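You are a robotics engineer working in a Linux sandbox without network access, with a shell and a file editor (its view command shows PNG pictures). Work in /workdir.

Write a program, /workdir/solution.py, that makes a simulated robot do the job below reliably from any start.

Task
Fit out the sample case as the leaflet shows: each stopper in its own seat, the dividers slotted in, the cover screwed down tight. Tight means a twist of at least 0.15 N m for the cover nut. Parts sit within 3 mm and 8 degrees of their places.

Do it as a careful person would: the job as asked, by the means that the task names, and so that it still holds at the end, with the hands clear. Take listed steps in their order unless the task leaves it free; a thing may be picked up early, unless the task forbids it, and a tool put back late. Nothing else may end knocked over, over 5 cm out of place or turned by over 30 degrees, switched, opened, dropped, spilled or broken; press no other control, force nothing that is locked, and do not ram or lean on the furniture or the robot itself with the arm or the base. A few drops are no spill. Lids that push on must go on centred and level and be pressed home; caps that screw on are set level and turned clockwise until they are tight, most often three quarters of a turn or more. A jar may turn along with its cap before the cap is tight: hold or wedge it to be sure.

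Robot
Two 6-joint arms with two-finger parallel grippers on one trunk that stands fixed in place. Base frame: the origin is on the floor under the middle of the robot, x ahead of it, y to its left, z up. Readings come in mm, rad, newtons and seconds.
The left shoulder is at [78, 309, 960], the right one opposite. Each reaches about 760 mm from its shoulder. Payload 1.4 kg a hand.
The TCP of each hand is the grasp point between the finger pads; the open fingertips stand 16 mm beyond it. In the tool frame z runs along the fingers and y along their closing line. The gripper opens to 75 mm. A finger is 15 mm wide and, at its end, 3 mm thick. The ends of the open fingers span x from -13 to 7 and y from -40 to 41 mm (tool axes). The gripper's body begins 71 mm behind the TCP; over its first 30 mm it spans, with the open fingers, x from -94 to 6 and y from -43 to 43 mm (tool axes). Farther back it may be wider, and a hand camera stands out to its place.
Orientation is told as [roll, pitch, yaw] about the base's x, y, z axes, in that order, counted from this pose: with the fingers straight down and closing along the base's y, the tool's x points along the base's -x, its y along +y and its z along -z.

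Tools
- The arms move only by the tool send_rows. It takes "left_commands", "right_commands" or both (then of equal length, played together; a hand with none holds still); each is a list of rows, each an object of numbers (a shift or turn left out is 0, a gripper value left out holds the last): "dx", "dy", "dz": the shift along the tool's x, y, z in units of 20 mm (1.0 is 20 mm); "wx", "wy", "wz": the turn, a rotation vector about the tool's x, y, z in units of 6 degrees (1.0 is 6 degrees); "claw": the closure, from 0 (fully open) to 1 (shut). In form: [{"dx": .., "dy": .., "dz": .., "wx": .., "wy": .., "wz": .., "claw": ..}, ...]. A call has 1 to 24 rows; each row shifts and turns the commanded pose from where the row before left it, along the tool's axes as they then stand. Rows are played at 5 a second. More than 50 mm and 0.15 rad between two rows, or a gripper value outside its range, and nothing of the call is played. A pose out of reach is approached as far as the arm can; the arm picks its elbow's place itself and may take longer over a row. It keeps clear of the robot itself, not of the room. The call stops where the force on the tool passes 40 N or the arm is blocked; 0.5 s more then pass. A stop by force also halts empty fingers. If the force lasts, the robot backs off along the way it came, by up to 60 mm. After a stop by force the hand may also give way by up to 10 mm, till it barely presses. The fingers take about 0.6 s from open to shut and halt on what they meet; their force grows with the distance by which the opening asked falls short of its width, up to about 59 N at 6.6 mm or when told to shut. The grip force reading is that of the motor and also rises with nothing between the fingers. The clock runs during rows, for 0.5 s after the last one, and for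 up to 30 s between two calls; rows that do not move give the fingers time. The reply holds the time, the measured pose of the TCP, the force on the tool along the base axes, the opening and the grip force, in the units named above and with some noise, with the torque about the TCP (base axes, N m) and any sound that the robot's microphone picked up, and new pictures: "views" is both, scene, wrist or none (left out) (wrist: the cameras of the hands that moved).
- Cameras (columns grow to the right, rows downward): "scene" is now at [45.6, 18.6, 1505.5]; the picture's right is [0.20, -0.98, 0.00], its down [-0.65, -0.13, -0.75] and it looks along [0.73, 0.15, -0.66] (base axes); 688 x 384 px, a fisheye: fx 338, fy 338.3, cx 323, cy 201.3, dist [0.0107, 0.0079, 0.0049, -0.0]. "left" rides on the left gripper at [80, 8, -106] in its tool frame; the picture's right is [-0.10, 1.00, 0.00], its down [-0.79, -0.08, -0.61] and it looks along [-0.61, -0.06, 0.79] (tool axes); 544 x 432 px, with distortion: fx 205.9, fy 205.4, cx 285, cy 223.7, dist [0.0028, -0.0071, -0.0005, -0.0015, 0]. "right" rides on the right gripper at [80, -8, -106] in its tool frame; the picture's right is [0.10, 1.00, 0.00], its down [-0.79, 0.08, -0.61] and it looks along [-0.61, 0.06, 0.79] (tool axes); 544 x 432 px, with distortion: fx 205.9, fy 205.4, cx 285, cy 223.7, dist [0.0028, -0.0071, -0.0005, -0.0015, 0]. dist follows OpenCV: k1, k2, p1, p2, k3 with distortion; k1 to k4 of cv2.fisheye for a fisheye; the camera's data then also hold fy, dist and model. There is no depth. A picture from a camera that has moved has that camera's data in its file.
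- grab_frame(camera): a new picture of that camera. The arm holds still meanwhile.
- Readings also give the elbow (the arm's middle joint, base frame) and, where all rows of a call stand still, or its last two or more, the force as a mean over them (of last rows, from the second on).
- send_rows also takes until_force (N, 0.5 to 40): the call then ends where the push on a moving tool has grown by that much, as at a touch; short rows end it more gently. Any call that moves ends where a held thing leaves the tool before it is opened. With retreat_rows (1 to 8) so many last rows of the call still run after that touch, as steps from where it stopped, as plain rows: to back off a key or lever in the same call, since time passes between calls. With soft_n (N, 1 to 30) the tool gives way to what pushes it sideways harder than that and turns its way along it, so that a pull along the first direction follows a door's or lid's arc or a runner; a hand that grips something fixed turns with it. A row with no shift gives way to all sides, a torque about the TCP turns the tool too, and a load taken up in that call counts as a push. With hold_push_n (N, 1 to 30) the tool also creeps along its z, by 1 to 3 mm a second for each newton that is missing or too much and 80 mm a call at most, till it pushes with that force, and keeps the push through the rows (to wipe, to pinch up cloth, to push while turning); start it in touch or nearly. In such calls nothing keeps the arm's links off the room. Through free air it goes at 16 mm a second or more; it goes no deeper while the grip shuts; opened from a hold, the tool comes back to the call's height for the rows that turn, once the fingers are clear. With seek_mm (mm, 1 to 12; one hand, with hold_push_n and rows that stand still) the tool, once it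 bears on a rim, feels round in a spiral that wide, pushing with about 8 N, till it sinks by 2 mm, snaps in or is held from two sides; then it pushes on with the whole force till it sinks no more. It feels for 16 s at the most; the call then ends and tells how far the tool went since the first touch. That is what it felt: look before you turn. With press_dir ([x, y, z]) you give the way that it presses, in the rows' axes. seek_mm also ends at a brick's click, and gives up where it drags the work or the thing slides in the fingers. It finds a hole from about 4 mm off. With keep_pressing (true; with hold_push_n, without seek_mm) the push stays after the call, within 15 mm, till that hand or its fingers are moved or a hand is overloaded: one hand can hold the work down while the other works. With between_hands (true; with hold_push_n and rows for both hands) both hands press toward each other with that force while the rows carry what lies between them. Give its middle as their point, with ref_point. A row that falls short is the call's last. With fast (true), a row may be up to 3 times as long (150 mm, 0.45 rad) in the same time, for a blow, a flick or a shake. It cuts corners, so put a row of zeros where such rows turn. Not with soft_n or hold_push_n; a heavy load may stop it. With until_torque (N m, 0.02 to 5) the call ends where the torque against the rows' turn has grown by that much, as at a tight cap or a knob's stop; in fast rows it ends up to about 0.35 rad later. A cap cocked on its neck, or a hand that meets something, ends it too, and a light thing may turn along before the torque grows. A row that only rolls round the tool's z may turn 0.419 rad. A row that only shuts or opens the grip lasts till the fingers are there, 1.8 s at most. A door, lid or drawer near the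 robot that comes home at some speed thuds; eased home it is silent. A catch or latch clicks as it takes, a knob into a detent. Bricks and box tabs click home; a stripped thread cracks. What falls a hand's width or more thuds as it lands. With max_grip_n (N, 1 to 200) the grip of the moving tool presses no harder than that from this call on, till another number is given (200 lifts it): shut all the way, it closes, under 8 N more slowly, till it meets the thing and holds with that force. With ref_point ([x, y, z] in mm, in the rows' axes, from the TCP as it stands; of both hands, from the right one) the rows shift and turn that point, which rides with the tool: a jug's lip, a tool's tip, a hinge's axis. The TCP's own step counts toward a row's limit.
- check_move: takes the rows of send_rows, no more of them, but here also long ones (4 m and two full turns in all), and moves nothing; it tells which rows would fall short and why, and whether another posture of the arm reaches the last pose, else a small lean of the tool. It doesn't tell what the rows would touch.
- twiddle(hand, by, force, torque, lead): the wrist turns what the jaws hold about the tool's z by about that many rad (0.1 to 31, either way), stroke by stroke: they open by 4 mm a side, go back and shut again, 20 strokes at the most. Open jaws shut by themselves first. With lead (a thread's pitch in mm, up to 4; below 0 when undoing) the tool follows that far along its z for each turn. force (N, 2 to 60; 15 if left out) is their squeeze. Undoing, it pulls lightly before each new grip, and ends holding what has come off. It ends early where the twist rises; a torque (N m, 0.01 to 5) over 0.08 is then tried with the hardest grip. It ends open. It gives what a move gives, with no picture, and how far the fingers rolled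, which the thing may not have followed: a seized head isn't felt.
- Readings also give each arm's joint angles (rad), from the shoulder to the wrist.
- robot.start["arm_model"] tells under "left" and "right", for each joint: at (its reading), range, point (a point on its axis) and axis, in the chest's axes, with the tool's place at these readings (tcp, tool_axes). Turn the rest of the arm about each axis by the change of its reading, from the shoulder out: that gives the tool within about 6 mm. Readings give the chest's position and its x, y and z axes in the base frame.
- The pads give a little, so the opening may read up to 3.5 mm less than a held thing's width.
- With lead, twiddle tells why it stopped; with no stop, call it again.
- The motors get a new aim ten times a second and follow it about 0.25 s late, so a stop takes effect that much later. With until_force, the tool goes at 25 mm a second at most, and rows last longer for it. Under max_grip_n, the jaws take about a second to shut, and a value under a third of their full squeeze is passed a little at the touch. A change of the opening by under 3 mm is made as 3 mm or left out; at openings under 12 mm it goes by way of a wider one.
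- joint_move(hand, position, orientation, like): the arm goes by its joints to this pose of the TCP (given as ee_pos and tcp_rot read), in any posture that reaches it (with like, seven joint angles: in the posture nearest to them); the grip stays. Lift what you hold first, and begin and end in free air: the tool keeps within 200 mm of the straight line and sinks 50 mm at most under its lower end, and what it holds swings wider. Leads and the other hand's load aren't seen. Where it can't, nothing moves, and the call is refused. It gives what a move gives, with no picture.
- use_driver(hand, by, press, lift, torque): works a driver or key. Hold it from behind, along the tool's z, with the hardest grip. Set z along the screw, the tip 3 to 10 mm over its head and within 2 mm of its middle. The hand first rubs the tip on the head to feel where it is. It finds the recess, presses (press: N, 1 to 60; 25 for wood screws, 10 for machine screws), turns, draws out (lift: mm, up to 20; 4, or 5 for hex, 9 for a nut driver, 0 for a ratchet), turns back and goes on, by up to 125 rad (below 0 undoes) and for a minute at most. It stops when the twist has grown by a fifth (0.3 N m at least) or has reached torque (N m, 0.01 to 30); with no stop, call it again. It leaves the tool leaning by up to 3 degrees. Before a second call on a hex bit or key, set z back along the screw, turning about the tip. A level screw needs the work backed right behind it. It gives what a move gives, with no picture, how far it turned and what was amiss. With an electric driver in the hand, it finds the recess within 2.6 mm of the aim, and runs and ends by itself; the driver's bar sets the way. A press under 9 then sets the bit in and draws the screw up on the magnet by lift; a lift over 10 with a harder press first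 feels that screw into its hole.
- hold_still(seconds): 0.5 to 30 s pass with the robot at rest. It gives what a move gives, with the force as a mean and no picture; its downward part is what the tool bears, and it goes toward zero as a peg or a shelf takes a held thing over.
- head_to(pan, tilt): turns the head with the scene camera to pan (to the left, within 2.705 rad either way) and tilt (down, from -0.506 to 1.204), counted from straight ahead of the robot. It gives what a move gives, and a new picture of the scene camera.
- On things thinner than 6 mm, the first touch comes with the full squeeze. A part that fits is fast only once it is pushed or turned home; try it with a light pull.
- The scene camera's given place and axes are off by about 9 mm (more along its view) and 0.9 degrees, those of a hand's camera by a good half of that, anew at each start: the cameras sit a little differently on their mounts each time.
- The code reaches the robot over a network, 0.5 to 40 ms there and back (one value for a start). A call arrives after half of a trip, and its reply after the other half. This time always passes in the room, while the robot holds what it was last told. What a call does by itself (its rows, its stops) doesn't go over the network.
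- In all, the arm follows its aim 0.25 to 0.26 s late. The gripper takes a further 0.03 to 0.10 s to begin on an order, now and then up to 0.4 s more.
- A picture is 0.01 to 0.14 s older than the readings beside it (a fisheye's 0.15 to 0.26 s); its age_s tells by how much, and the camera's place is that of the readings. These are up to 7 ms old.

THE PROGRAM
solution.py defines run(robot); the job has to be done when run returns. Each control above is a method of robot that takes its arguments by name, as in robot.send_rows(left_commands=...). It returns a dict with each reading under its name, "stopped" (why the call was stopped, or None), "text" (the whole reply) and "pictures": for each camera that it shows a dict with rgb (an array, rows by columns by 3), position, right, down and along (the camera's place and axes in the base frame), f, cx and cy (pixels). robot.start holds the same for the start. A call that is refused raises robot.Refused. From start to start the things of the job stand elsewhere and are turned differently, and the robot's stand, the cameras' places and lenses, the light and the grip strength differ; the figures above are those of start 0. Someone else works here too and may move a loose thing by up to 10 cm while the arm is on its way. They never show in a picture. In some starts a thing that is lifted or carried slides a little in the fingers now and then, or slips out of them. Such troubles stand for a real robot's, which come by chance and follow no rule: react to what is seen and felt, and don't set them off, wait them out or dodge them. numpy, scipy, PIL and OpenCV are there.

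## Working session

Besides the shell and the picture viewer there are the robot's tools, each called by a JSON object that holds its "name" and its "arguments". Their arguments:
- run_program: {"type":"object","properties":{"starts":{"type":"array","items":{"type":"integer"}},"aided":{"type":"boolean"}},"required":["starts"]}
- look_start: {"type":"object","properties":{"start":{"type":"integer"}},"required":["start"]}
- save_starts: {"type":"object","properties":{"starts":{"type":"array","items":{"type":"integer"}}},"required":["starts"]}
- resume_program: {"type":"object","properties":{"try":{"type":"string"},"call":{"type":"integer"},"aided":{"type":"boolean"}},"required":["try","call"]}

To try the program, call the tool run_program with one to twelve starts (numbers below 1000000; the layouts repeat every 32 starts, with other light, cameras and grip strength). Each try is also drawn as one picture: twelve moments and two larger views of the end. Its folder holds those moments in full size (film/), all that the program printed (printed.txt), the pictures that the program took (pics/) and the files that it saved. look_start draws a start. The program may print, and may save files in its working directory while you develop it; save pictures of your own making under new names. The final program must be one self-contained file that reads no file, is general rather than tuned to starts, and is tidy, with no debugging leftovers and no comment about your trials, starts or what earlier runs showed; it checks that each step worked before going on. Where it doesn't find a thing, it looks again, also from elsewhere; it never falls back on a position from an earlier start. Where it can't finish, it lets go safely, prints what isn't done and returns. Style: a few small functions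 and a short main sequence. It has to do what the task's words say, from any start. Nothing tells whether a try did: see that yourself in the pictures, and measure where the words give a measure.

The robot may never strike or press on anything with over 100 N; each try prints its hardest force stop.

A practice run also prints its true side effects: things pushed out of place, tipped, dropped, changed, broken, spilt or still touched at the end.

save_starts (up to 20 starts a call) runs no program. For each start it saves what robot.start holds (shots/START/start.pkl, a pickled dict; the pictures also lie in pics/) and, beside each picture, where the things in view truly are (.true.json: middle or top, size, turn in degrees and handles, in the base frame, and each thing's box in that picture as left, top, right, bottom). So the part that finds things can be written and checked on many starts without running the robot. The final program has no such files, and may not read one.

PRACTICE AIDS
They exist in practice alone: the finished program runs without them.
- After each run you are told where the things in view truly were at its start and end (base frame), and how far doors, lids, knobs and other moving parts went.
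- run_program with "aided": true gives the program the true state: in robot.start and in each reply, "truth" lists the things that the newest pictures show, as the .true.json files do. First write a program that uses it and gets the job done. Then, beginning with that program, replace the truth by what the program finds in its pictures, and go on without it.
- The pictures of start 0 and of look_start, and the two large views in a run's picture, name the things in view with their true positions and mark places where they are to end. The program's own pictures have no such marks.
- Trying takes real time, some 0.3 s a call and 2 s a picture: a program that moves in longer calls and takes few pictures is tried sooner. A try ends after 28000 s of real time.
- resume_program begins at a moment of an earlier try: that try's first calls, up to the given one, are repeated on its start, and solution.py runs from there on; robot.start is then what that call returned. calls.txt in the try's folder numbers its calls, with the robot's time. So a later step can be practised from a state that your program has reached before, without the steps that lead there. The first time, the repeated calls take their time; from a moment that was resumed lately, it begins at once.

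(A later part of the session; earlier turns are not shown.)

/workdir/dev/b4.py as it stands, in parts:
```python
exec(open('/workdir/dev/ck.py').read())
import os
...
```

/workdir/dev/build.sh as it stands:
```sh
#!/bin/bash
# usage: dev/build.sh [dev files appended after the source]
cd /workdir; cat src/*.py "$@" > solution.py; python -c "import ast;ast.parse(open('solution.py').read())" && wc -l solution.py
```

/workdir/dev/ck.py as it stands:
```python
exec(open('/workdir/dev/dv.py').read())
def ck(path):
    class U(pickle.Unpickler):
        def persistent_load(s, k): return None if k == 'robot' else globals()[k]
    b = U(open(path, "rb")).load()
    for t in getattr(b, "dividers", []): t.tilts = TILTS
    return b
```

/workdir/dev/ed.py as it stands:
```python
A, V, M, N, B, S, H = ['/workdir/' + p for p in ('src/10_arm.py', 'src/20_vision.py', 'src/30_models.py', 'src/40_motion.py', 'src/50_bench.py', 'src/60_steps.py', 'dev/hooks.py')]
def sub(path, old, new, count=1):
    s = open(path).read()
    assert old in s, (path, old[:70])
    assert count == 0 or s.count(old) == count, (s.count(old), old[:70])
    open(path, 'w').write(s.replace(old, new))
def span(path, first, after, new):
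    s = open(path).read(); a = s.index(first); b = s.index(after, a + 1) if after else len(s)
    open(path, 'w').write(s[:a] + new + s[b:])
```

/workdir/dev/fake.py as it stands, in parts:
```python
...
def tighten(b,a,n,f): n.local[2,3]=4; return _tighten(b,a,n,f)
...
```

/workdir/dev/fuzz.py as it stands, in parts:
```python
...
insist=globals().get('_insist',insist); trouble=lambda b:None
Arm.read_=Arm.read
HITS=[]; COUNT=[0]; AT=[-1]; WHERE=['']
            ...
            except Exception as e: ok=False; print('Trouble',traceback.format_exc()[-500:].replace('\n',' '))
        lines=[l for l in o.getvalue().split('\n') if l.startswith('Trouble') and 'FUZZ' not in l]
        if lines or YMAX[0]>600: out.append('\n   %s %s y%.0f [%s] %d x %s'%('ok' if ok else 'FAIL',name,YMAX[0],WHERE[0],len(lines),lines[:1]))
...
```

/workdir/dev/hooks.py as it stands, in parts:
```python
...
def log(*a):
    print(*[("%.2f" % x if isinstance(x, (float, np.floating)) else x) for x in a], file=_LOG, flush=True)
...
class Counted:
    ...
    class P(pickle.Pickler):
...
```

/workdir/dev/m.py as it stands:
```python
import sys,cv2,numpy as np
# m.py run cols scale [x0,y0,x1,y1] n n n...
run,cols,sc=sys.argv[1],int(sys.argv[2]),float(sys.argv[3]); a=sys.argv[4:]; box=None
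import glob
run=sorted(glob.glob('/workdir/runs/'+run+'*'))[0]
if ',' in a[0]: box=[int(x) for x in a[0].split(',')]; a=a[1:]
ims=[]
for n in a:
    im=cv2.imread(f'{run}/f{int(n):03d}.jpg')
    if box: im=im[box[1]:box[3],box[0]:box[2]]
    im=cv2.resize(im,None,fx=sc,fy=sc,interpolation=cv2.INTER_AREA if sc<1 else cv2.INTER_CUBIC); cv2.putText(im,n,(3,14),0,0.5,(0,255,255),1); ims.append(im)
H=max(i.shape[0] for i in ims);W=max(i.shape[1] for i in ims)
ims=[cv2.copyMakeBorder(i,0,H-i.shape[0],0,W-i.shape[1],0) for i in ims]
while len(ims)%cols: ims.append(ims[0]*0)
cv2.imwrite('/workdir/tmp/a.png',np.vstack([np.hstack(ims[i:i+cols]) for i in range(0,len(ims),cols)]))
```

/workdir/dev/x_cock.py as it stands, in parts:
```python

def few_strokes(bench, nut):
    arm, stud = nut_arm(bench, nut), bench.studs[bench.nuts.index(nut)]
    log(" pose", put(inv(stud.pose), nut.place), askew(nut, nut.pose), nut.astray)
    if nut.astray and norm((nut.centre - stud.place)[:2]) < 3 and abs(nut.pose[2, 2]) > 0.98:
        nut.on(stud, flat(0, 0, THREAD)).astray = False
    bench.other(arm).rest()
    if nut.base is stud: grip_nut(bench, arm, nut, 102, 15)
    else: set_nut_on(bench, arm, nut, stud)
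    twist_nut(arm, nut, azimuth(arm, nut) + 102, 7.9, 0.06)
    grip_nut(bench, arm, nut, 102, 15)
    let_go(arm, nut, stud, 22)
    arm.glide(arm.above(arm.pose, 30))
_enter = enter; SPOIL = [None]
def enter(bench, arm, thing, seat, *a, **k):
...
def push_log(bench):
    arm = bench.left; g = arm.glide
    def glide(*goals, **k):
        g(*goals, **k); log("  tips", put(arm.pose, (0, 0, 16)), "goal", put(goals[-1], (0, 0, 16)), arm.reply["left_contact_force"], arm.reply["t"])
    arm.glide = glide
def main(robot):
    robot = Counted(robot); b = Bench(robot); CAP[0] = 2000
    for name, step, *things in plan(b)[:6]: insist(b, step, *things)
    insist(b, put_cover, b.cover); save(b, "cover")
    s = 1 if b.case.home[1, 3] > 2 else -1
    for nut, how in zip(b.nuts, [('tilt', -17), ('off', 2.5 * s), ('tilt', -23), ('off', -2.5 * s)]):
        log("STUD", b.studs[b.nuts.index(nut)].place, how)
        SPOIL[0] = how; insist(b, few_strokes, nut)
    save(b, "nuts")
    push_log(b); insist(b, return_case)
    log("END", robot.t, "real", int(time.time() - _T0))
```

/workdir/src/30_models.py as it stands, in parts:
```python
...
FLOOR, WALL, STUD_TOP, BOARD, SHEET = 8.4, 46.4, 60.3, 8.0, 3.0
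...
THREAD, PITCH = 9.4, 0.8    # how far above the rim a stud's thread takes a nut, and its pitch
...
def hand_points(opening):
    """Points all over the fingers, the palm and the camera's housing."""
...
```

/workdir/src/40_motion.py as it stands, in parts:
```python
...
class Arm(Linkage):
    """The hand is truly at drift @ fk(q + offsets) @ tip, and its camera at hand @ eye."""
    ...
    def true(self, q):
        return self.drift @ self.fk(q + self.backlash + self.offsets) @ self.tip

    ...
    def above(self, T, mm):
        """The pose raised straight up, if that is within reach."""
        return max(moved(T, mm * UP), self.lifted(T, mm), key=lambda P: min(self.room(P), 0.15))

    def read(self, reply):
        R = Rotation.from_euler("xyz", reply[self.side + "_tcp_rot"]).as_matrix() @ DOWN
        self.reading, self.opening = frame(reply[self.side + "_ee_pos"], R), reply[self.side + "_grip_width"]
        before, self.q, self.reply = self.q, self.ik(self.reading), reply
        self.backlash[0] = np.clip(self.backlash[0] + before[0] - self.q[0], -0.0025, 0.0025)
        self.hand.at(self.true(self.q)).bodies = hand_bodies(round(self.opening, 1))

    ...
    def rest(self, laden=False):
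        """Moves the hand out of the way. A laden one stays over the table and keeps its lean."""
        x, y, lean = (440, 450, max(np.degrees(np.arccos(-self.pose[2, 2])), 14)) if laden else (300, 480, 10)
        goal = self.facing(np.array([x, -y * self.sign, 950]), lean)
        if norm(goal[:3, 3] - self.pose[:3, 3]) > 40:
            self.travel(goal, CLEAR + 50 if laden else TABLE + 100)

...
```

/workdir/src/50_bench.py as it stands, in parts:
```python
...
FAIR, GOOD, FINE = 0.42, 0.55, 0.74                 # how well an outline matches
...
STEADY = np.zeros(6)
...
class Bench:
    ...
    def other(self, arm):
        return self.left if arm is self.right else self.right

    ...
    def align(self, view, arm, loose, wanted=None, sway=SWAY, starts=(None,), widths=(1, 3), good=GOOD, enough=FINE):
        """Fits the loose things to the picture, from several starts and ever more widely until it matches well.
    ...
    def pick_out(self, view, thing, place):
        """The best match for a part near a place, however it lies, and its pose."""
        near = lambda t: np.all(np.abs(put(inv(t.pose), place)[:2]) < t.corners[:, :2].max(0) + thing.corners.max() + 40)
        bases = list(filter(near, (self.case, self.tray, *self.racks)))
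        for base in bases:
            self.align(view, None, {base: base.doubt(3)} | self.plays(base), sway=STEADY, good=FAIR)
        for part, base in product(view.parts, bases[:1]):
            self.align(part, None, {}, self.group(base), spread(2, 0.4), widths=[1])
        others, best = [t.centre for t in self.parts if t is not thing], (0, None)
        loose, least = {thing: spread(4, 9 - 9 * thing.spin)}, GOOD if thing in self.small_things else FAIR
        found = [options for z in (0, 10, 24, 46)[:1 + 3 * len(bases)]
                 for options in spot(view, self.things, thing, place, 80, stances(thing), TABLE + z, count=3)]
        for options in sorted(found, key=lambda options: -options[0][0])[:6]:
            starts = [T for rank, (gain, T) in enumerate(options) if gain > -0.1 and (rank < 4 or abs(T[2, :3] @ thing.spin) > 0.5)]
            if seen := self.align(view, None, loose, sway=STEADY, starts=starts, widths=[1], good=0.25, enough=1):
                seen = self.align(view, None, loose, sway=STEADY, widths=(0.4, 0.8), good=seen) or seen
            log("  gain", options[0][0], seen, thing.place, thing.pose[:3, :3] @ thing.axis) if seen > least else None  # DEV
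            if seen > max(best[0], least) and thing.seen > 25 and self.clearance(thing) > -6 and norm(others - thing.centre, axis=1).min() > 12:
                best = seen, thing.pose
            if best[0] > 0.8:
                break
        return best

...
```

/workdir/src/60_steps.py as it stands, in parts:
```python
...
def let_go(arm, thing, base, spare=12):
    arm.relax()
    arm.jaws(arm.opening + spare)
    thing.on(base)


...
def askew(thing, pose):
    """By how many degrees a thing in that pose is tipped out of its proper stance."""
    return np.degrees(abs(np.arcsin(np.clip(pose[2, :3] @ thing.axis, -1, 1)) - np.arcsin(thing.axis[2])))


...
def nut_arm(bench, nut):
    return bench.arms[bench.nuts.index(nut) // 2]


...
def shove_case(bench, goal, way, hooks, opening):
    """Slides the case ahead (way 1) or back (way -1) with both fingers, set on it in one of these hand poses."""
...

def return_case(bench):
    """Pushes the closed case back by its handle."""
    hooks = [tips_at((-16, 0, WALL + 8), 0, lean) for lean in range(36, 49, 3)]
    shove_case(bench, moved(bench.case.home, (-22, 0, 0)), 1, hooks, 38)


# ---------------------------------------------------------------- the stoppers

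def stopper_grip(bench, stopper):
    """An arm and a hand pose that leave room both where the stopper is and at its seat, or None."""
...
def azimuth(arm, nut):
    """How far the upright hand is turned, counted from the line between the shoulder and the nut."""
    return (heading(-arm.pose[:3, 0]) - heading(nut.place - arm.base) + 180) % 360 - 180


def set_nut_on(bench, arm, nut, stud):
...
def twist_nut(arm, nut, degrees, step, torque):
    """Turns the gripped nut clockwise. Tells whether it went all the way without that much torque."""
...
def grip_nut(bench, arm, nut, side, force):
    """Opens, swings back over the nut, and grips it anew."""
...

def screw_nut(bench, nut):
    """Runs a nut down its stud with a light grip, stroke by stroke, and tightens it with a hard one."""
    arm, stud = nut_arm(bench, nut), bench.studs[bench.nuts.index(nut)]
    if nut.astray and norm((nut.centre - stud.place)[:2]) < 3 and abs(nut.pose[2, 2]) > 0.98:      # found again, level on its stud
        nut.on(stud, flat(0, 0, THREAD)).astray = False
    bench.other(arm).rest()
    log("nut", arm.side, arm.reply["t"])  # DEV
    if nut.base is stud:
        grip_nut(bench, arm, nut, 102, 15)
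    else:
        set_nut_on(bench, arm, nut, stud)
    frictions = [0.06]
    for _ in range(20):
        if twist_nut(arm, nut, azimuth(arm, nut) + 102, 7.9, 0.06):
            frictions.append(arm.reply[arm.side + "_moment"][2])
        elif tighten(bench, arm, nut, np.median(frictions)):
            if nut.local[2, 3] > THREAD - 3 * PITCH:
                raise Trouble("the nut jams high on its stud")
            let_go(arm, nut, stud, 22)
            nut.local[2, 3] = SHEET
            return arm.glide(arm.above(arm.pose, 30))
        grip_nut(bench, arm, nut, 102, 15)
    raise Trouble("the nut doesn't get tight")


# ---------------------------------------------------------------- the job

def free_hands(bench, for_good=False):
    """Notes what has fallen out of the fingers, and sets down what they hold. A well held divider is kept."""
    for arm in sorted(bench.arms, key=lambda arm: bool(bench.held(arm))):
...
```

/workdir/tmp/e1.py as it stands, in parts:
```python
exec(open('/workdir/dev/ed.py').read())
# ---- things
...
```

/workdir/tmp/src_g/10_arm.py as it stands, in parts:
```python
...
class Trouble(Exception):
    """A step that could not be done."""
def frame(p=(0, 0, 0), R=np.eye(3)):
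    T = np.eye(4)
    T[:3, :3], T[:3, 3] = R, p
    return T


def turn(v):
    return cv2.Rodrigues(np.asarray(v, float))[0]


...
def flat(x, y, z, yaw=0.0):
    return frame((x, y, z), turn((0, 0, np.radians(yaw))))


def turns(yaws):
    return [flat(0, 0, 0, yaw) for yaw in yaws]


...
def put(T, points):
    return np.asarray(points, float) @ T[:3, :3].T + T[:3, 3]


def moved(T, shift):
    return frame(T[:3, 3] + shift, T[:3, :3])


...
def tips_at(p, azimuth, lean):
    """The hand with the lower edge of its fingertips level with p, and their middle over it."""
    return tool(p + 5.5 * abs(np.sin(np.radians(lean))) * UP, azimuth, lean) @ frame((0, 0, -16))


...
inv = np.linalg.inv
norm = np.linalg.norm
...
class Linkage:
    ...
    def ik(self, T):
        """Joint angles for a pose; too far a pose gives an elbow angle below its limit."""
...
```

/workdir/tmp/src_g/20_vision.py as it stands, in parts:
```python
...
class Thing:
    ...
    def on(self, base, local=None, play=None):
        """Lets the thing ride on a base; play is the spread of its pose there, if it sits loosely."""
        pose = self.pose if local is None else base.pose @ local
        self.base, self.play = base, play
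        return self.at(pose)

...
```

```bash
cd /workdir && cat > tmp/e.py <<'E'
exec(open('/workdir/dev/ed.py').read())
sub(B,'''                seen = self.align(view, None, loose, sway=STEADY, widths=(0.4, 0.8), good=seen) or seen
''','''                if thing.round and FAIR < seen < 0.8:       # it may lean on something
                    starts = [frame(thing.centre, turn(0.6 * T[:3, 0])) @ moved(thing.pose, -thing.centre) for T in turns(range(0, 360, 60))]
                    seen = self.align(view, None, loose, sway=STEADY, starts=starts, widths=[1], good=seen + 0.1, enough=1) or seen
                seen = self.align(view, None, loose, sway=STEADY, widths=(0.4, 0.8), good=seen) or seen
''')
span(S,'def screw_nut','# ---------------------------------------------------------------- the job','''def screw_nut(bench, nut):
    """Runs a nut down its stud with a light grip, stroke by stroke, and tightens it with a hard one."""
    arm, stud = nut_arm(bench, nut), bench.studs[bench.nuts.index(nut)]
    *aside, height = put(inv(stud.pose), nut.centre) - nut.middle
    if nut.astray and norm(aside) < 3 and height > SHEET + 1.5 and abs(nut.pose[2, 2]) > 0.98:       # the thread holds it up
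        nut.on(stud, flat(0, 0, min(height, THREAD))).astray = False
    bench.other(arm).rest()
    log("nut", arm.side, arm.reply["t"])  # DEV
    if nut.base is stud:
        grip_nut(bench, arm, nut, 102, 15)
    else:
        set_nut_on(bench, arm, nut, stud)
    frictions = []
    for _ in range(16):
        if twist_nut(arm, nut, azimuth(arm, nut) + 102, 7.9, 0.06):
            frictions.append(arm.reply[arm.side + "_moment"][2])
        elif tighten(bench, arm, nut, np.median([0.06, *frictions])):
            if nut.local[2, 3] > THREAD - 3 * PITCH:
                raise Trouble("the nut jams high on its stud")
            let_go(arm, nut, stud, 22)
            nut.local[2, 3] = SHEET
            return arm.glide(arm.above(arm.pose, 30))
        grip_nut(bench, arm, nut, 102, 15)
    if len(frictions) == 16:        # it spins freely, so it has slid past the thread
        nut.on(None)
    raise Trouble("the nut doesn't get tight")


''')
span(S,'def return_case','# ---------------------------------------------------------------- the stoppers','''def return_case(bench):
    """Pushes the closed case back: first by its handle, until there is room for the hand in front of it."""
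    case = bench.case
    if case.place[0] < 450:
        shove_case(bench, case.pose @ flat(472 - case.place[0], 0, 0), 1, [tips_at((-16, 0, WALL + 8), 0, 36)], 26)
    shove_case(bench, moved(case.home, (-22, 0, 0)), 1, [tips_at((-90, 0, 23), 0, lean) for lean in range(33, 46, 3)], 75)


''')
E
python tmp/e.py; sed -i "s/and 'FUZZ' not in l\]/and l!='Trouble: FUZZ.']/" dev/fuzz.py; OMP_NUM_THREADS=1 python dev/fuzz.py 1 0
```

```text
0 
   FAIL a nut set aside y584 [park_nut>bare_place>scene>rest>travel>glide] 1 x ['Trouble            ^^^^^^^^^^^^^^^^^^^^^ x.Trouble: FUZZ  During handling of the above exception, another exception occurred:  Traceback (most recent call last):   File "/workdir/dev/fuzz.py", line 32, in <module>     try: ok=insist(b,step,*things)             ~~~~~~^^^^^^^^^^^^^^^^   File "/workdir/src/60_steps.py", line 913, in insist     except (Trouble, bench.robot.Refused, ValueError, cv2.error) as why:                      ^^^^^^^^^^^^^^^^^^^ AttributeError: \'Rb\' object has no attribute \'Refused\' ']
hits 1 of 1
```

```bash
cd /workdir && sed -i 's/tips_at((-90, 0, 23), 0, lean) for lean in range(33, 46, 3)/tips_at((-90, 0, 20), 0, lean) for lean in range(30, 46, 3)/' src/60_steps.py && sed -i 's/^Arm.read_=Arm.read/Arm.read_=Arm.read; Rb.Refused=KeyboardInterrupt/' dev/fuzz.py; python - <<'E'
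exec(open('/workdir/dev/ed.py').read())
F='/workdir/dev/x_cock.py'
span(F,'def few_strokes','_enter = enter','''class Enough(Exception): pass
_twist = twist_nut; STROKES = [0, 2]
def twist_nut(*a):
    STROKES[0] += 1
    if STROKES[0] >= STROKES[1]: raise Enough
    return _twist(*a)
def few_strokes(bench, nut):
    arm, stud = nut_arm(bench, nut), bench.studs[bench.nuts.index(nut)]
    log(" pose", put(inv(stud.pose), nut.place), askew(nut, nut.pose), nut.astray); STROKES[0] = 0
    with suppress(Enough): return screw_nut(bench, nut)
    let_go(arm, nut, stud, 22)
    arm.glide(arm.above(arm.pose, 30))
    T = [x["centre"] for x in bench.robot.grab_frame(camera=arm.side)["truth"] if x["name"] == nut.name]
    log(" TRUEZ", min(T, key=lambda c: norm(c - nut.place))[2])
''')
sub(F,"    push_log(b); insist(b, return_case)","    insist(b, return_case)")
E
dev/build.sh dev/hooks.py dev/x_cock.py; export OMP_NUM_THREADS=1; (for s in 3 4; do python dev/fuzz.py $s $(seq 0 31); done > tmp/f1.txt 2>&1 &) ; (for s in 5 6; do python dev/fuzz.py $s $(seq 0 31); done > tmp/f2.txt 2>&1 &); sleep 100; cut -c1-400 tmp/f1.txt tmp/f2.txt
```

```text
2265 solution.py
1 
   ok a short divider slotted in y584 [put_divider>glide] 1 x ["Trouble: the short divider isn't in its place."]
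   ok a short divider slotted in y584 [put_divider>glide] 1 x ["Trouble: the short divider isn't in its place."]
2 
   ok a short divider slotted in y584 [put_divider>glide] 1 x ["Trouble: the short divider isn't in its place."]
```

{"name": "run_program", "arguments": {"starts": [37,33,57], "aided": true}}

```text
start 37: the program ran to its end; ended at 2000 s after 1444 calls; force stops 0; side effects: show case on the floor; show cover on the floor; show nut on the floor; show nut is still touched; picture: runs/056_start37/film.png
truly, at the start (base frame, mm): sample case middle [601.0, 17.0, 770.0], turned -88.0 degrees; long wine cork middle [480.0, -358.0, 760.0], turned -94.0 degrees; natural wine cork middle [491.0, -206.0, 760.0], turned -94.0 degrees; fat sparkling cork middle [476.0, -409.0, 763.0], turned -94.0 degrees; dark granule cork middle [487.0, -257.0, 759.0], turned -94.0 degrees; short wine cork middle [484.0, -308.0, 759.0], turned -94.0 degrees; plastic-top stopper middle [555.0, -313.0, 764.0], turned -94.0 degrees; wood-top stopper middle [548.0, -415.0, 765.0], turned -94.0 degrees; jar bung middle [563.0, -211.0, 760.0], turned -94.0 degrees; metal-top stopper middle [559.0, -262.0, 764.0], turned -94.0 degrees; tapered flask cork middle [552.0, -364.0, 764.0], turned -94.0 degrees; long divider middle [740.0, 25.0, 766.0], turned -98.0 degrees; short divider middle [670.0, -311.0, 766.0], turned -57.0 degrees; short divider middle [701.0, -291.0, 766.0], turned -57.0 degrees; short divider middle [731.0, -272.0, 766.0], turned -57.0 degrees; short divider middle [761.0, -252.0, 766.0], turned -57.0 degrees
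truly, at the end (base frame, mm): sample case middle [82.0, 415.0, 43.0], turned -49.0 degrees; long wine cork middle [480.0, -358.0, 760.0], turned -94.0 degrees; natural wine cork middle [491.0, -206.0, 760.0], turned -94.0 degrees; dark granule cork middle [487.0, -257.0, 759.0], turned -94.0 degrees; short wine cork middle [484.0, -308.0, 759.0], turned -94.0 degrees; plastic-top stopper middle [555.0, -313.0, 764.0], turned -94.0 degrees; jar bung middle [563.0, -211.0, 760.0], turned -94.0 degrees; metal-top stopper middle [559.0, -262.0, 764.0], turned -94.0 degrees; tapered flask cork middle [552.0, -364.0, 764.0], turned -94.0 degrees; long divider middle [740.0, 25.0, 766.0], turned -98.0 degrees; short divider middle [674.0, -311.0, 766.0], turned -58.0 degrees; short divider middle [702.0, -291.0, 766.0], turned -58.0 degrees; short divider middle [732.0, -272.0, 766.0], turned -58.0 degrees; short divider middle [763.0, -252.0, 766.0], turned -58.0 degrees; cover nut middle [231.0, 378.0, 6.0], turned -140.0 degrees; cover nut middle [425.0, 161.0, 746.0], turned -148.0 degrees
Trouble: planted.
Trouble: the nut isn't level on its stud.
Trouble: the cover nut has slid in the fingers.
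Trouble: the case isn't where it was.
Trouble: the case isn't where it was.
Trouble: the case isn't where it was.
Trouble: the case isn't where it was.
Trouble: the left arm can't reach [517. 134. 834.].
Trouble: the cover nut isn't where it was.
Trouble: the case isn't where it was.
Trouble: the left arm was stopped: stopped in row 8 (left hand): the held thing left the tool; the commanded pose is now the measured one.
The cover nut has fallen out of the fingers.
Trouble: the case isn't where it was.
Trouble: the case isn't where it was.
Trouble: the case isn't where it was.
Trouble: the case isn't where it was.
Trouble: the case isn't where it was.
Trouble: the right arm can't reach [ 580. -233.  833.].
Trouble: the right arm can't reach [ 579. -233.  834.].
Trouble: the right arm can't reach [ 578. -233.  832.].
Trouble: the right arm can't reach [ 579. -233.  833.].
Trouble: the right arm can't reach [ 579. -233.  834.].
CRASH

start 33: the program ran to its end; ended at 1694 s after 1204 calls; force stops 0; side effects: none; picture: runs/056_start33/film.png
truly, at the start (base frame, mm): sample case middle [584.0, -11.0, 770.0], turned -97.0 degrees; long wine cork middle [466.0, -424.0, 760.0], turned -80.0 degrees; natural wine cork middle [440.0, -273.0, 760.0], turned -80.0 degrees; fat sparkling cork middle [475.0, -474.0, 763.0], turned -80.0 degrees; dark granule cork middle [448.0, -324.0, 759.0], turned -80.0 degrees; short wine cork middle [457.0, -374.0, 759.0], turned -80.0 degrees; plastic-top stopper middle [528.0, -361.0, 764.0], turned -80.0 degrees; wood-top stopper middle [546.0, -462.0, 765.0], turned -80.0 degrees; jar bung middle [510.0, -261.0, 760.0], turned -80.0 degrees; metal-top stopper middle [519.0, -311.0, 764.0], turned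 -80.0 degrees; tapered flask cork middle [537.0, -412.0, 764.0], turned -80.0 degrees; long divider middle [739.0, 5.0, 766.0], turned -88.0 degrees; short divider middle [653.0, -319.0, 766.0], turned -66.0 degrees; short divider middle [686.0, -305.0, 766.0], turned -66.0 degrees; short divider middle [719.0, -290.0, 766.0], turned -66.0 degrees; short divider middle [751.0, -275.0, 766.0], turned -66.0 degrees
truly, at the end (base frame, mm): sample case middle [566.0, -17.0, 770.0], turned -98.0 degrees; long wine cork middle [466.0, -424.0, 760.0], turned -80.0 degrees; natural wine cork middle [440.0, -273.0, 760.0], turned -80.0 degrees; fat sparkling cork middle [475.0, -474.0, 763.0], turned -80.0 degrees; dark granule cork middle [448.0, -324.0, 759.0], turned -80.0 degrees; short wine cork middle [457.0, -374.0, 759.0], turned -80.0 degrees; plastic-top stopper middle [528.0, -361.0, 764.0], turned -80.0 degrees; wood-top stopper middle [546.0, -462.0, 765.0], turned -80.0 degrees; jar bung middle [510.0, -261.0, 760.0], turned -80.0 degrees; metal-top stopper middle [519.0, -311.0, 764.0], turned -80.0 degrees; tapered flask cork middle [537.0, -412.0, 764.0], turned -80.0 degrees; long divider middle [739.0, 5.0, 766.0], turned -88.0 degrees; short divider middle [653.0, -319.0, 766.0], turned -66.0 degrees; short divider middle [686.0, -305.0, 766.0], turned -66.0 degrees; short divider middle [719.0, -290.0, 766.0], turned -66.0 degrees; short divider middle [751.0, -275.0, 766.0], turned -66.0 degrees
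Trouble: planted.
Trouble: min() iterable argument is empty.
Trouble: min() iterable argument is empty.
Trouble: min() iterable argument is empty.
Trouble: min() iterable argument is empty.
Trouble: min() iterable argument is empty.
Trouble: min() iterable argument is empty.
Trouble: min() iterable argument is empty.
Trouble: the nut has given way in the fingers.
Trouble: min() iterable argument is empty.
Trouble: min() iterable argument is empty.
Trouble: min() iterable argument is empty.
Trouble: min() iterable argument is empty.
Trouble: min() iterable argument is empty.
Trouble: min() iterable argument is empty.
Trouble: min() iterable argument is empty.
Trouble: planted.
Trouble: the nut isn't level on its stud.
Trouble: min() iterable argument is empty.
Trouble: min() iterable argument is empty.
Trouble: min() iterable argument is empty.
Trouble: min() iterable argument is empty.
Trouble: min() iterable argument is empty.
Trouble: min() iterable argument is empty.

start 57: the program ran to its end; ended at 1847 s after 1315 calls; force stops 0; side effects: none; picture: runs/056_start57/film.png
truly, at the start (base frame, mm): sample case middle [594.0, -5.0, 770.0], turned -84.0 degrees; long wine cork middle [446.0, -413.0, 760.0], turned -98.0 degrees; natural wine cork middle [466.0, -262.0, 760.0], turned -98.0 degrees; fat sparkling cork middle [439.0, -464.0, 763.0], turned -98.0 degrees; dark granule cork middle [460.0, -312.0, 759.0], turned -98.0 degrees; short wine cork middle [453.0, -363.0, 759.0], turned -98.0 degrees; plastic-top stopper middle [524.0, -372.0, 764.0], turned -98.0 degrees; wood-top stopper middle [511.0, -473.0, 765.0], turned -98.0 degrees; jar bung middle [538.0, -271.0, 760.0], turned -98.0 degrees; metal-top stopper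 middle [531.0, -322.0, 764.0], turned -98.0 degrees; tapered flask cork middle [517.0, -423.0, 764.0], turned -98.0 degrees; long divider middle [748.0, 0.0, 766.0], turned -94.0 degrees; short divider middle [657.0, -272.0, 766.0], turned -80.0 degrees; short divider middle [693.0, -266.0, 766.0], turned -80.0 degrees; short divider middle [728.0, -260.0, 766.0], turned -80.0 degrees; short divider middle [764.0, -254.0, 766.0], turned -80.0 degrees
truly, at the end (base frame, mm): sample case middle [571.0, 1.0, 770.0], turned -86.0 degrees; long wine cork middle [446.0, -413.0, 760.0], turned -98.0 degrees; natural wine cork middle [464.0, -261.0, 760.0], turned -98.0 degrees; fat sparkling cork middle [439.0, -464.0, 763.0], turned -98.0 degrees; dark granule cork middle [460.0, -312.0, 759.0], turned -98.0 degrees; short wine cork middle [453.0, -363.0, 759.0], turned -98.0 degrees; plastic-top stopper middle [524.0, -372.0, 764.0], turned -98.0 degrees; wood-top stopper middle [511.0, -473.0, 765.0], turned -98.0 degrees; jar bung middle [538.0, -271.0, 760.0], turned -98.0 degrees; metal-top stopper middle [531.0, -322.0, 764.0], turned -98.0 degrees; tapered flask cork middle [517.0, -423.0, 764.0], turned -98.0 degrees; long divider middle [748.0, 0.0, 766.0], turned -94.0 degrees; short divider middle [657.0, -272.0, 766.0], turned -80.0 degrees; short divider middle [693.0, -266.0, 766.0], turned -80.0 degrees; short divider middle [728.0, -260.0, 766.0], turned -80.0 degrees; short divider middle [764.0, -254.0, 766.0], turned -80.0 degrees
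Trouble: planted.
Trouble: the nut isn't level on its stud.
Trouble: min() iterable argument is empty.
Trouble: min() iterable argument is empty.
Trouble: min() iterable argument is empty.
Trouble: min() iterable argument is empty.
Trouble: min() iterable argument is empty.
Trouble: min() iterable argument is empty.
Trouble: the nut has given way in the fingers.
Trouble: min() iterable argument is empty.
Trouble: min() iterable argument is empty.
Trouble: min() iterable argument is empty.
Trouble: min() iterable argument is empty.
Trouble: min() iterable argument is empty.
Trouble: min() iterable argument is empty.
Trouble: min() iterable argument is empty.
Trouble: planted.
Trouble: the nut isn't level on its stud.
Trouble: the right arm was stopped: stopped in row 9 (right hand): the held thing left the tool; the commanded pose is now the measured one.
The cover nut has fallen out of the fingers.
Trouble: min() iterable argument is empty.
Trouble: min() iterable argument is empty.
Trouble: min() iterable argument is empty.
Trouble: min() iterable argument is empty.
Trouble: min() iterable argument is empty.
```

```bash
cd /workdir && cut -c1-300 tmp/f1.txt tmp/f2.txt | head -70; for s in 37 33 57; do grep "TRUEZ\|^case\| pose\|CRASH" runs/056_start$s/log.txt | cut -c1-60; echo; done
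```

```text
1 
   ok a short divider slotted in y584 [put_divider>glide] 1 x ["Trouble: the short divider isn't in its place."]
   ok a short divider slotted in y584 [put_divider>glide] 1 x ["Trouble: the short divider isn't in its place."]
2 
   ok a short divider slotted in y584 [put_divider>glide] 1 x ["Trouble: the short divider isn't in its place."]
13 
   ok a short divider slotted in y584 [put_divider>glide] 1 x ["Trouble: the short divider isn't in its place."]
/workdir/src/40_motion.py:139: RuntimeWarning: invalid value encountered in arccos
  x, y, lean = (440, 450, max(np.degrees(np.arccos(-self.pose[2, 2])), 14)) if laden else (300, 480, 10)
numpy/linalg/_linalg.py:2431: RuntimeWarning: invalid value encountered in det
  r = _umath_linalg.det(a, signature=signature)
20 
   FAIL a nut screwed tight y552 [screw_nut>set_nut_on>bring>travel>glide] 7 x ['Trouble: SVD did not converge.']
30 
   FAIL a nut screwed tight y527 [screw_nut>set_nut_on>enter>carry>glide] 7 x ['Trouble: SVD did not converge.']
hits 727 of 889
/workdir/src/40_motion.py:139: RuntimeWarning: invalid value encountered in arccos
  x, y, lean = (440, 450, max(np.degrees(np.arccos(-self.pose[2, 2])), 14)) if laden else (300, 480, 10)
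numpy/linalg/_linalg.py:2431: RuntimeWarning: invalid value encountered in det
  r = _umath_linalg.det(a, signature=signature)
2 
   FAIL a nut screwed tight y555 [screw_nut>set_nut_on>enter>carry>glide] 7 x ['Trouble: SVD did not converge.']
6 
   ok a short divider slotted in y584 [put_divider>glide] 1 x ["Trouble: the short divider isn't in its place."]
9 
   ok a short divider slotted in y584 [put_divider>glide] 1 x ["Trouble: the short divider isn't in its place."]
19 
   ok a short divider slotted in y584 [put_divider>glide] 1 x ["Trouble: the short divider isn't in its place."]
23 
   ok a short divider slotted in y584 [put_divider>glide] 1 x ["Trouble: the short divider isn't in its place."]
26 
   ok a short divider slotted in y584 [put_divider>glide] 1 x ["Trouble: the short divider isn't in its place."]
31 
   ok a short divider slotted in y584 [put_divider>glide] 1 x ["Trouble: the short divider isn't in its place."]
hits 733 of 892
5 
   ok a short divider slotted in y584 [put_divider>glide] 1 x ["Trouble: the short divider isn't in its place."]
6 
   ok the long divider slotted in y584 [put_divider>glide] 1 x ["Trouble: the long divider isn't in its place."]
15 
   ok a short divider slotted in y584 [put_divider>glide] 1 x ["Trouble: the short divider isn't in its place."]
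17 
   ok a short divider slotted in y584 [put_divider>glide] 1 x ["Trouble: the short divider isn't in its place."]
28 
   ok a short divider slotted in y584 [put_divider>glide] 1 x ["Trouble: the short divider isn't in its place."]
   ok a short divider slotted in y584 [put_divider>glide] 1 x ["Trouble: the short divider isn't in its place."]
31 
   ok a short divider slotted in y584 [put_divider>glide] 1 x ["Trouble: the short divider isn't in its place."]
hits 726 of 896
0 
   ok the long divider slotted in y584 [put_divider>glide] 1 x ["Trouble: the long divider isn't in its place."]
   ok a short divider slotted in y584 [put_divider>glide] 1 x ["Trouble: the short divider isn't in its place."]
9 
   ok a short divider slotted in y584 [put_divider>glide] 1 x ["Trouble: the short divider isn't in its place."]
12 
   ok a short divider slotted in y584 [put_divider>glide] 1 x ["Trouble: the short divider isn't in its place."]
18 
   ok the long divider slotted in y584 [put_divider>glide] 1 x ["Trouble: the long divider isn't in its place."]
21 
   ok a short divider slotted in y584 [put_divider>glide] 1 x ["Trouble: the short divider isn't in its place."]
27 
   ok a short divider slotted in y584 [put_divider>glide] 1 x ["Trouble: the short divider isn't in its place."]
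hits 723 of 896
case [441.26  -6.27 740.  ] 0.46 left [ 0.54  0.   -0.84] [4
case [438.29  -6.28 740.  ] 0.69 left [ 0.54  0.   -0.84] [4
case [435.33  -6.66 740.  ] 1.00 left [ 0.54  0.   -0.84] [4
 pose [-19.18 329.36 -46.4 ] 0.00 False
 pose [0.  0.  9.4] 0.00 False
 pose [-9.53  4.12  3.21] 1.99 True
 pose [-53.08  62.57 -46.36] 0.32 True
 pose [115.82  11.83 -46.09] 2.88 True
 pose [-25.27  73.62 -46.33] 0.63 True
 pose [113.94  32.79 -46.16] 2.26 True
 pose [-72.22  79.2  -46.03] 3.49 True
 pose [105.81 317.48 -46.4 ] 0.00 False
 pose [212.9   69.87 -34.67] 176.39 True
  HEARD 1082.80 stopped in row 8 (left hand): the held thing
 WHY stopped in row 8 (left hand): the held thing left the t
TROUBLE the left arm was stopped: stopped in row 8 (left han
 pose [118.09 329.82 -46.31] 0.85 True
 pose [104.35  94.94 -46.31] 0.86 True
 pose [109.1  100.19 -46.29] 1.00 True
 pose [114.76  73.36 -46.24] 1.55 True
 pose [-14.16  74.75 -46.33] 0.61 True
 pose [-182.91 -267.75  -46.4 ] 0.00 False
 pose [-180.98 -264.42  -46.11] 2.73 True
 pose [-185.18 -268.13  -46.28] 1.15 True
 pose [-180.78 -267.42  -46.26] 1.36 True
 pose [-183.64 -265.18  -46.26] 1.33 True
 pose [-178.46 -267.2   -46.27] 1.26 True
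CRASH ~^^^^^^^^^^^^^^^^^^^^^^^
    arm.travel(bench.case.pose @ pose @ inv(thing.local), cl

case [438.79  -8.99 740.  ] 0.56 left [ 0.5   0.   -0.87] [4
case [433.09  -9.11 740.  ] 0.87 left [ 0.5   0.   -0.87] [4
 pose [  8.15 310.97 -46.4 ] 0.00 False
 pose [0.  0.  9.4] 0.00 False
 pose [0.   0.   8.95] 0.00 False
 pose [ 0.  -0.   8.5] 0.00 False
 pose [0.   0.   8.05] 0.00 False
 pose [ 0.   -0.    7.59] 0.00 False
 pose [ 0.   -0.    7.14] 0.00 False
 pose [ 0.   -0.    6.69] 0.00 False
 pose [ 54.59 319.54 -46.4 ] 0.00 False
 pose [ 53.15  80.43 -46.28] 1.09 True
 pose [ 0.   -0.    9.18] 0.00 False
 pose [ 0.   -0.    8.73] 0.00 False
 pose [0.   0.   8.27] 0.00 False
 pose [0.   0.   7.82] 0.00 False
 pose [0.   0.   7.37] 0.00 False
 pose [0.   0.   6.92] 0.00 False
 pose [ -77.02 -381.96  -46.4 ] 0.00 False
 pose [0.  0.  9.4] 0.00 False
 pose [-8.5   2.31 15.65] 89.95 True
 pose [ 0.   -0.    9.18] 0.00 False
 pose [0.   0.   8.72] 0.00 False
 pose [0.   0.   8.27] 0.00 False
 pose [0.   0.   7.82] 0.00 False
 pose [0.   0.   7.37] 0.00 False
 pose [  29.64 -329.75  -46.4 ] 0.00 False
 TRUEZ 802.00
case [458.07  -9.77 740.  ] 0.67 left [ 0.59  0.   -0.81] [4
case [474.46  -6.38 740.  ] -2.94 left [ 0.59  0.   -0.81] [
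case [541.99  -6.75 740.  ] -6.97 left [ 0.5   0.   -0.87] [
case [562.94  -7.18 740.  ] -7.19 left [ 0.5   0.   -0.87] [

case [443.13   7.21 740.  ] -0.54 right [ 0.5   0.   -0.87] 
case [437.98   7.4  740.  ] -1.41 right [ 0.5   0.   -0.87] 
 pose [-63.54 307.29 -46.4 ] 0.00 False
 pose [0.  0.  9.4] 0.00 False
 pose [-8.    2.45 15.56] 88.63 True
 pose [0.   0.   9.18] 0.00 False
 pose [0.   0.   8.72] 0.00 False
 pose [0.   0.   8.27] 0.00 False
 pose [0.   0.   7.82] 0.00 False
 pose [0.   0.   7.37] 0.00 False
 pose [122.38 300.64 -46.4 ] 0.00 False
 pose [104.75  82.75 -46.24] 1.50 True
 pose [-0.    0.    9.18] 0.00 False
 pose [0.   0.   8.73] 0.00 False
 pose [0.   0.   8.28] 0.00 False
 pose [0.   0.   7.82] 0.00 False
 pose [ 0.   -0.    7.37] 0.00 False
 pose [ 0.   -0.    6.92] 0.00 False
 pose [ -48.01 -396.54  -46.4 ] 0.00 False
 pose [0.  0.  9.4] 0.00 False
 pose [-7.54 -4.16  7.98] 37.16 True
  HEARD 1298.70 stopped in row 9 (right hand): the held thin
 WHY stopped in row 9 (right hand): the held thing left the 
TROUBLE the right arm was stopped: stopped in row 9 (right h
 pose [ 33.2  -39.17 -34.77] 176.87 True
 pose [-0.   -0.    9.18] 0.00 False
 pose [-0.   -0.    8.72] 0.00 False
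 pose [ 0.   -0.    8.27] 0.00 False
 pose [ 0.   -0.    7.82] 0.00 False
 pose [  36.82 -114.08  -46.4 ] 0.00 False
 TRUEZ 802.00
case [460.3    2.46 740.  ] -6.72 left [ 0.59  0.   -0.81] [
case [475.23   3.66 740.  ] -3.62 left [ 0.59  0.   -0.81] [
case [573.21  -1.05 740.  ] 4.40 left [ 0.5   0.   -0.87] [5
case [586.1   -0.04 740.  ] 4.63 left [ 0.5   0.   -0.87] [5
```

```bash
cd /workdir && awk '/ pose \[-9.53/{n=1} n' runs/056_start37/log.txt | grep -v "  m \|nudge\|SAVED\|spot\|hints" | head -120 | cut -c1-100 | awk '/poise/{p=$0; c++; next} {if(p){print p " x" c; p="";c=0}; print}' | head -70
```

```text
 pose [-9.53  4.12  3.21] 1.99 True
nut left 428.60
  [128] fit cover nut 0.74 n=32
  [129] fit cover nut 0.85 n=36
   poise 0.29 0.97 h 0.1 x5
  [130] fit cover nut 0.63 n=39
 gripped 26.60 [ 0.36 -0.39 -0.31]
  [131] fit cover nut 0.70 n=31
  [132] fit cover nut 0.71 n=32
  [133] fit case 0.61 n=161
  [134] fit case 0.62 n=162
  [135] fit cover nut 0.29 n=25
  [136] fit cover nut 0.32 n=24
  [137] fit cover nut 0.30 n=18
  [138] fit case 0.62 n=161
  [139] fit case 0.60 n=160
TROUBLE the cover nut has slid in the fingers 461.20
  [140] trouble scene
  [141] trouble left 13.30
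  [142] trouble right 75.00
  HEARD 468.60 heard: thud, thud
 bare 60.00 [442. 226. 740.]
  [143] fit cover nut 0.17 n=27
  [144] fit cover nut 0.17 n=26
  [145] fit cover nut 0.34 n=26
 down [ 0.03  0.   -1.  ] 0.97 38.00
  [146] fit case 0.02 n=150
  [147] fit case 0.07 n=149
  [148] fit case 0.03 n=143
  [149] fit case 0.08 n=136
  [150] fit case 0.02 n=148
  [151] fit case 0.27 n=151
  [152] fit case 0.06 n=393
  [153] fit case 0.08 n=402
  [154] fit case 0.14 n=347
  [155] fit case 0.20 n=334
  [156] fit case 0.11 n=349
  [157] fit case 0.20 n=354
  again case [424.2   -8.84 740.  ] -0.72
  [158] fit cover nut 0.87 n=47
  [159] fit cover nut 0.93 n=46
  [160] fit cover nut 0.40 n=49
  [161] fit cover nut 0.37 n=54
  [162] fit cover nut 0.93 n=46
  [163] fit cover nut 0.93 n=46
  gain 0.21 0.93 [428.89 211.7  735.13] [ 0.01 -0.    1.  ]
  [164] fit cover nut 0.90 n=16
  [165] fit cover nut 0.90 n=17
  [166] fit cover nut 0.83 n=14
  again cover nut [428.89 211.7  740.04] 0.00
 pose [-53.08  62.57 -46.36] 0.32 True
nut left 523.10
  [167] fit cover nut 0.92 n=33
  [168] fit cover nut 0.89 n=36
   poise 0.19 1.06 h 0.4 x3
  [169] fit cover nut 0.79 n=38
 gripped 24.10 [-0.01 -0.24 -0.36]
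  [170] fit cover nut 0.73 n=31
  [171] fit cover nut 0.74 n=30
  [172] fit case 0.03 n=163
  [173] fit case 0.03 n=162
  [174] fit case 0.01 n=112
  [175] fit case 0.06 n=107
  [176] fit case 0.02 n=121
  [177] fit case 0.05 n=135
  [178] fit case 0.02 n=111
  [179] fit case 0.05 n=104
TROUBLE the case isn't where it was 541.90
  [180] trouble scene
  [181] trouble left 24.10
```

```bash
cd /workdir && python dev/m.py 056_start37 4 1 320,240,720,640 129 130 131 133 && cp tmp/a.png tmp/b.png && python dev/m.py 056_start37 3 0.49 133 135 140 && python -c "
import cv2,numpy as np
a,b=cv2.imread('tmp/a.png'),cv2.imread('tmp/b.png'); a=cv2.resize(a,(b.shape[1],a.shape[0])); cv2.imwrite('tmp/a.png',np.vstack([b,a]))"
```

```text
(no output)
```

View /workdir/tmp/a.png

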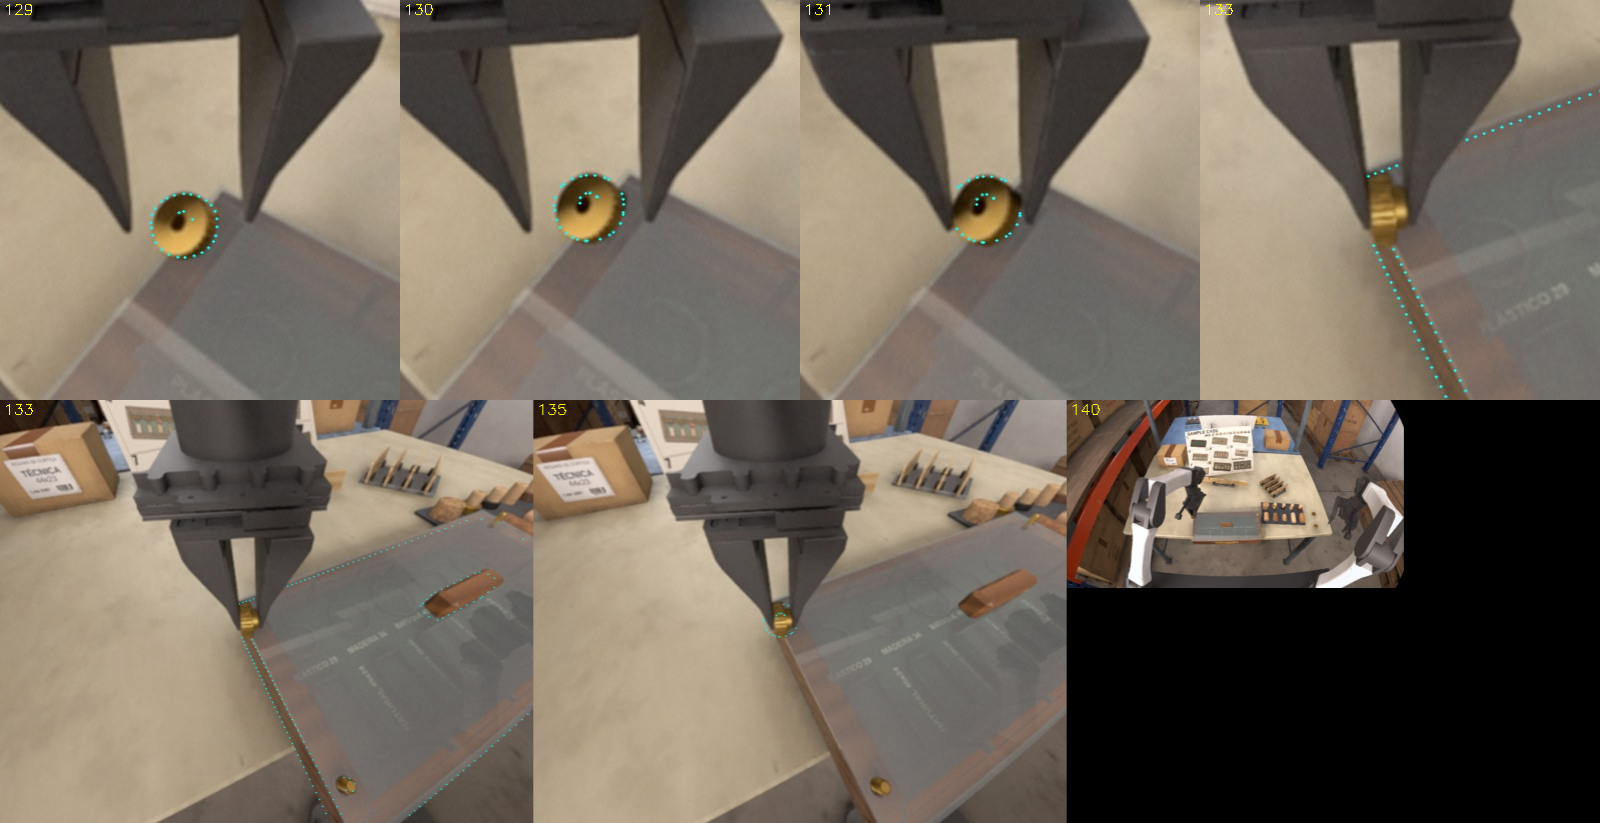

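```bash
cd /workdir && grep "SAVED tr142" runs/056_start37/log.txt; awk '$2>440 && $2<482' runs/056_start37/calls.txt | tr '\n' ';'; ls runs/056_start37/film; cat > tmp/q.py <<'E'
exec(open('/workdir/dev/ck.py').read())
b=ck('runs/056_start37/tr142.ck'); a=b.left
print('tcp',a.pose[:3,3],'z',a.pose[:3,2],'q',a.q,'cmd',a.ik(a.aim),'F',a.reply['left_contact_force'],a.drift[:3,3],b.case.place,b.case.yaw,b.studs[0].place, b.right.pose[:3,3])
Arm.sync=lambda s:None
def follow(s,path,**k):
    for q in path: T=s.true(q); P=put(T,hand_points(13)); print(T[:3,3],T[:3,2],q,P[:,2].min().round())
Arm.follow=follow
a.rest(True)
E
python tmp/q.py
```

```text
SAVED tr142 call 347 t 461.20
328 440.6 s send_rows;329 440.7 s grab_frame;330 441.9 s send_rows;331 443.0 s send_rows;332 444.1 s send_rows;333 445.3 s send_rows;334 445.3 s grab_frame;335 450.9 s send_rows;336 451.6 s send_rows;337 451.7 s grab_frame;338 452.8 s joint_move;339 457.3 s send_rows;340 458.1 s joint_move;341 459.9 s send_rows;342 459.9 s grab_frame;343 461.2 s send_rows;344 461.3 s grab_frame;345 461.6 s grab_frame;346 461.6 s grab_frame;347 461.7 s grab_frame;348 462.7 s hold_still;349 463.4 s send_rows;350 464.5 s hold_still;351 465.3 s joint_move;352 468.6 s send_rows;353 468.6 s grab_frame;354 468.7 s grab_frame;355 470.5 s joint_move;356 474.7 s send_rows;357 476.4 s send_rows;358 477.1 s send_rows;359 478.1 s send_rows;360 479.8 s send_rows;361 480.6 s joint_move;00_0s.png
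01_142s.png
02_539s.png
03_773s.png
04_1072s.png
05_1202s.png
06_1456s.png
07_1599s.png
08_1693s.png
09_1773s.png
10_1917s.png
11_2000s.png
tcp [476.49 154.17 815.41] z [ 0.02  0.01 -1.  ] q [ 0.31  0.96  1.07  1.18  1.6  -0.01] cmd [ 0.32  0.9   1.07  1.17  1.58 -0.02] F [1.9, -0.1, -5.6] [-3.29  5.13  2.44] [424.2   -8.84 740.  ] -0.7189457705957735 [481.18 148.46 786.4 ] [ 300.57 -479.25  949.39]
[475.86 154.39 845.27] [ 0.03  0.01 -1.  ] [ 0.31  0.93  1.01  1.27  1.6  -0.01] 829.0
[475.23 154.61 875.14] [ 0.03  0.01 -1.  ] [ 0.31  0.9   0.94  1.36  1.6  -0.01] 859.0
[474.6  154.83 905.  ] [ 0.04  0.   -1.  ] [ 0.31  0.89  0.84  1.47  1.6  -0.01] 889.0
[470.75 187.63 910.  ] [ 0.06  0.01 -1.  ] [0.25 0.78 1.01 1.38 1.61 0.01] 893.0
[466.91 220.42 915.  ] [ 0.09  0.01 -1.  ] [0.17 0.7  1.13 1.32 1.61 0.01] 898.0
[463.06 253.22 920.  ] [ 0.11  0.02 -0.99] [0.1  0.63 1.22 1.28 1.62 0.01] 903.0
[459.22 286.02 925.  ] [ 0.13  0.03 -0.99] [0.02 0.57 1.29 1.24 1.62 0.01] 908.0
[455.38 318.81 930.  ] [ 0.15  0.03 -0.99] [-0.07  0.53  1.33  1.22  1.62  0.01] 913.0
[451.53 351.61 935.  ] [ 0.17  0.05 -0.98] [-0.15  0.5   1.35  1.2   1.61  0.  ] 918.0
[447.69 384.41 940.  ] [ 0.19  0.06 -0.98] [-0.24  0.49  1.36  1.19  1.6  -0.  ] 923.0
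[443.84 417.2  945.  ] [ 0.21  0.07 -0.98] [-0.32  0.48  1.35  1.18  1.6  -0.  ] 928.0
[440. 450. 950.] [ 0.23  0.09 -0.97] [-0.4   0.49  1.32  1.18  1.59 -0.01] 933.0
[440. 450. 950.] [ 0.23  0.09 -0.97] [-0.4   0.49  1.32  1.18  1.59 -0.01] 933.0Traceback (most recent call last):
  File "/workdir/tmp/q.py", line 8, in <module>
    a.rest(True)
    ~~~~~~^^^^^^
  File "/workdir/src/40_motion.py", line 142, in rest
    self.travel(goal, CLEAR + 50 if laden else TABLE + 100)
    ~~~~~~~~~~~^^^^^^^^^^^^^^^^^^^^^^^^^^^^^^^^^^^^^^^^^^^^
  File "/workdir/src/40_motion.py", line 135, in travel
    self.glide(*across, goal, step=step)
    ~~~~~~~~~~^^^^^^^^^^^^^^^^^^^^^^^^^^
  File "/workdir/src/40_motion.py", line 118, in glide
    raise Trouble(f"the {self.side} arm is held up")
Trouble: the left arm is held up
```

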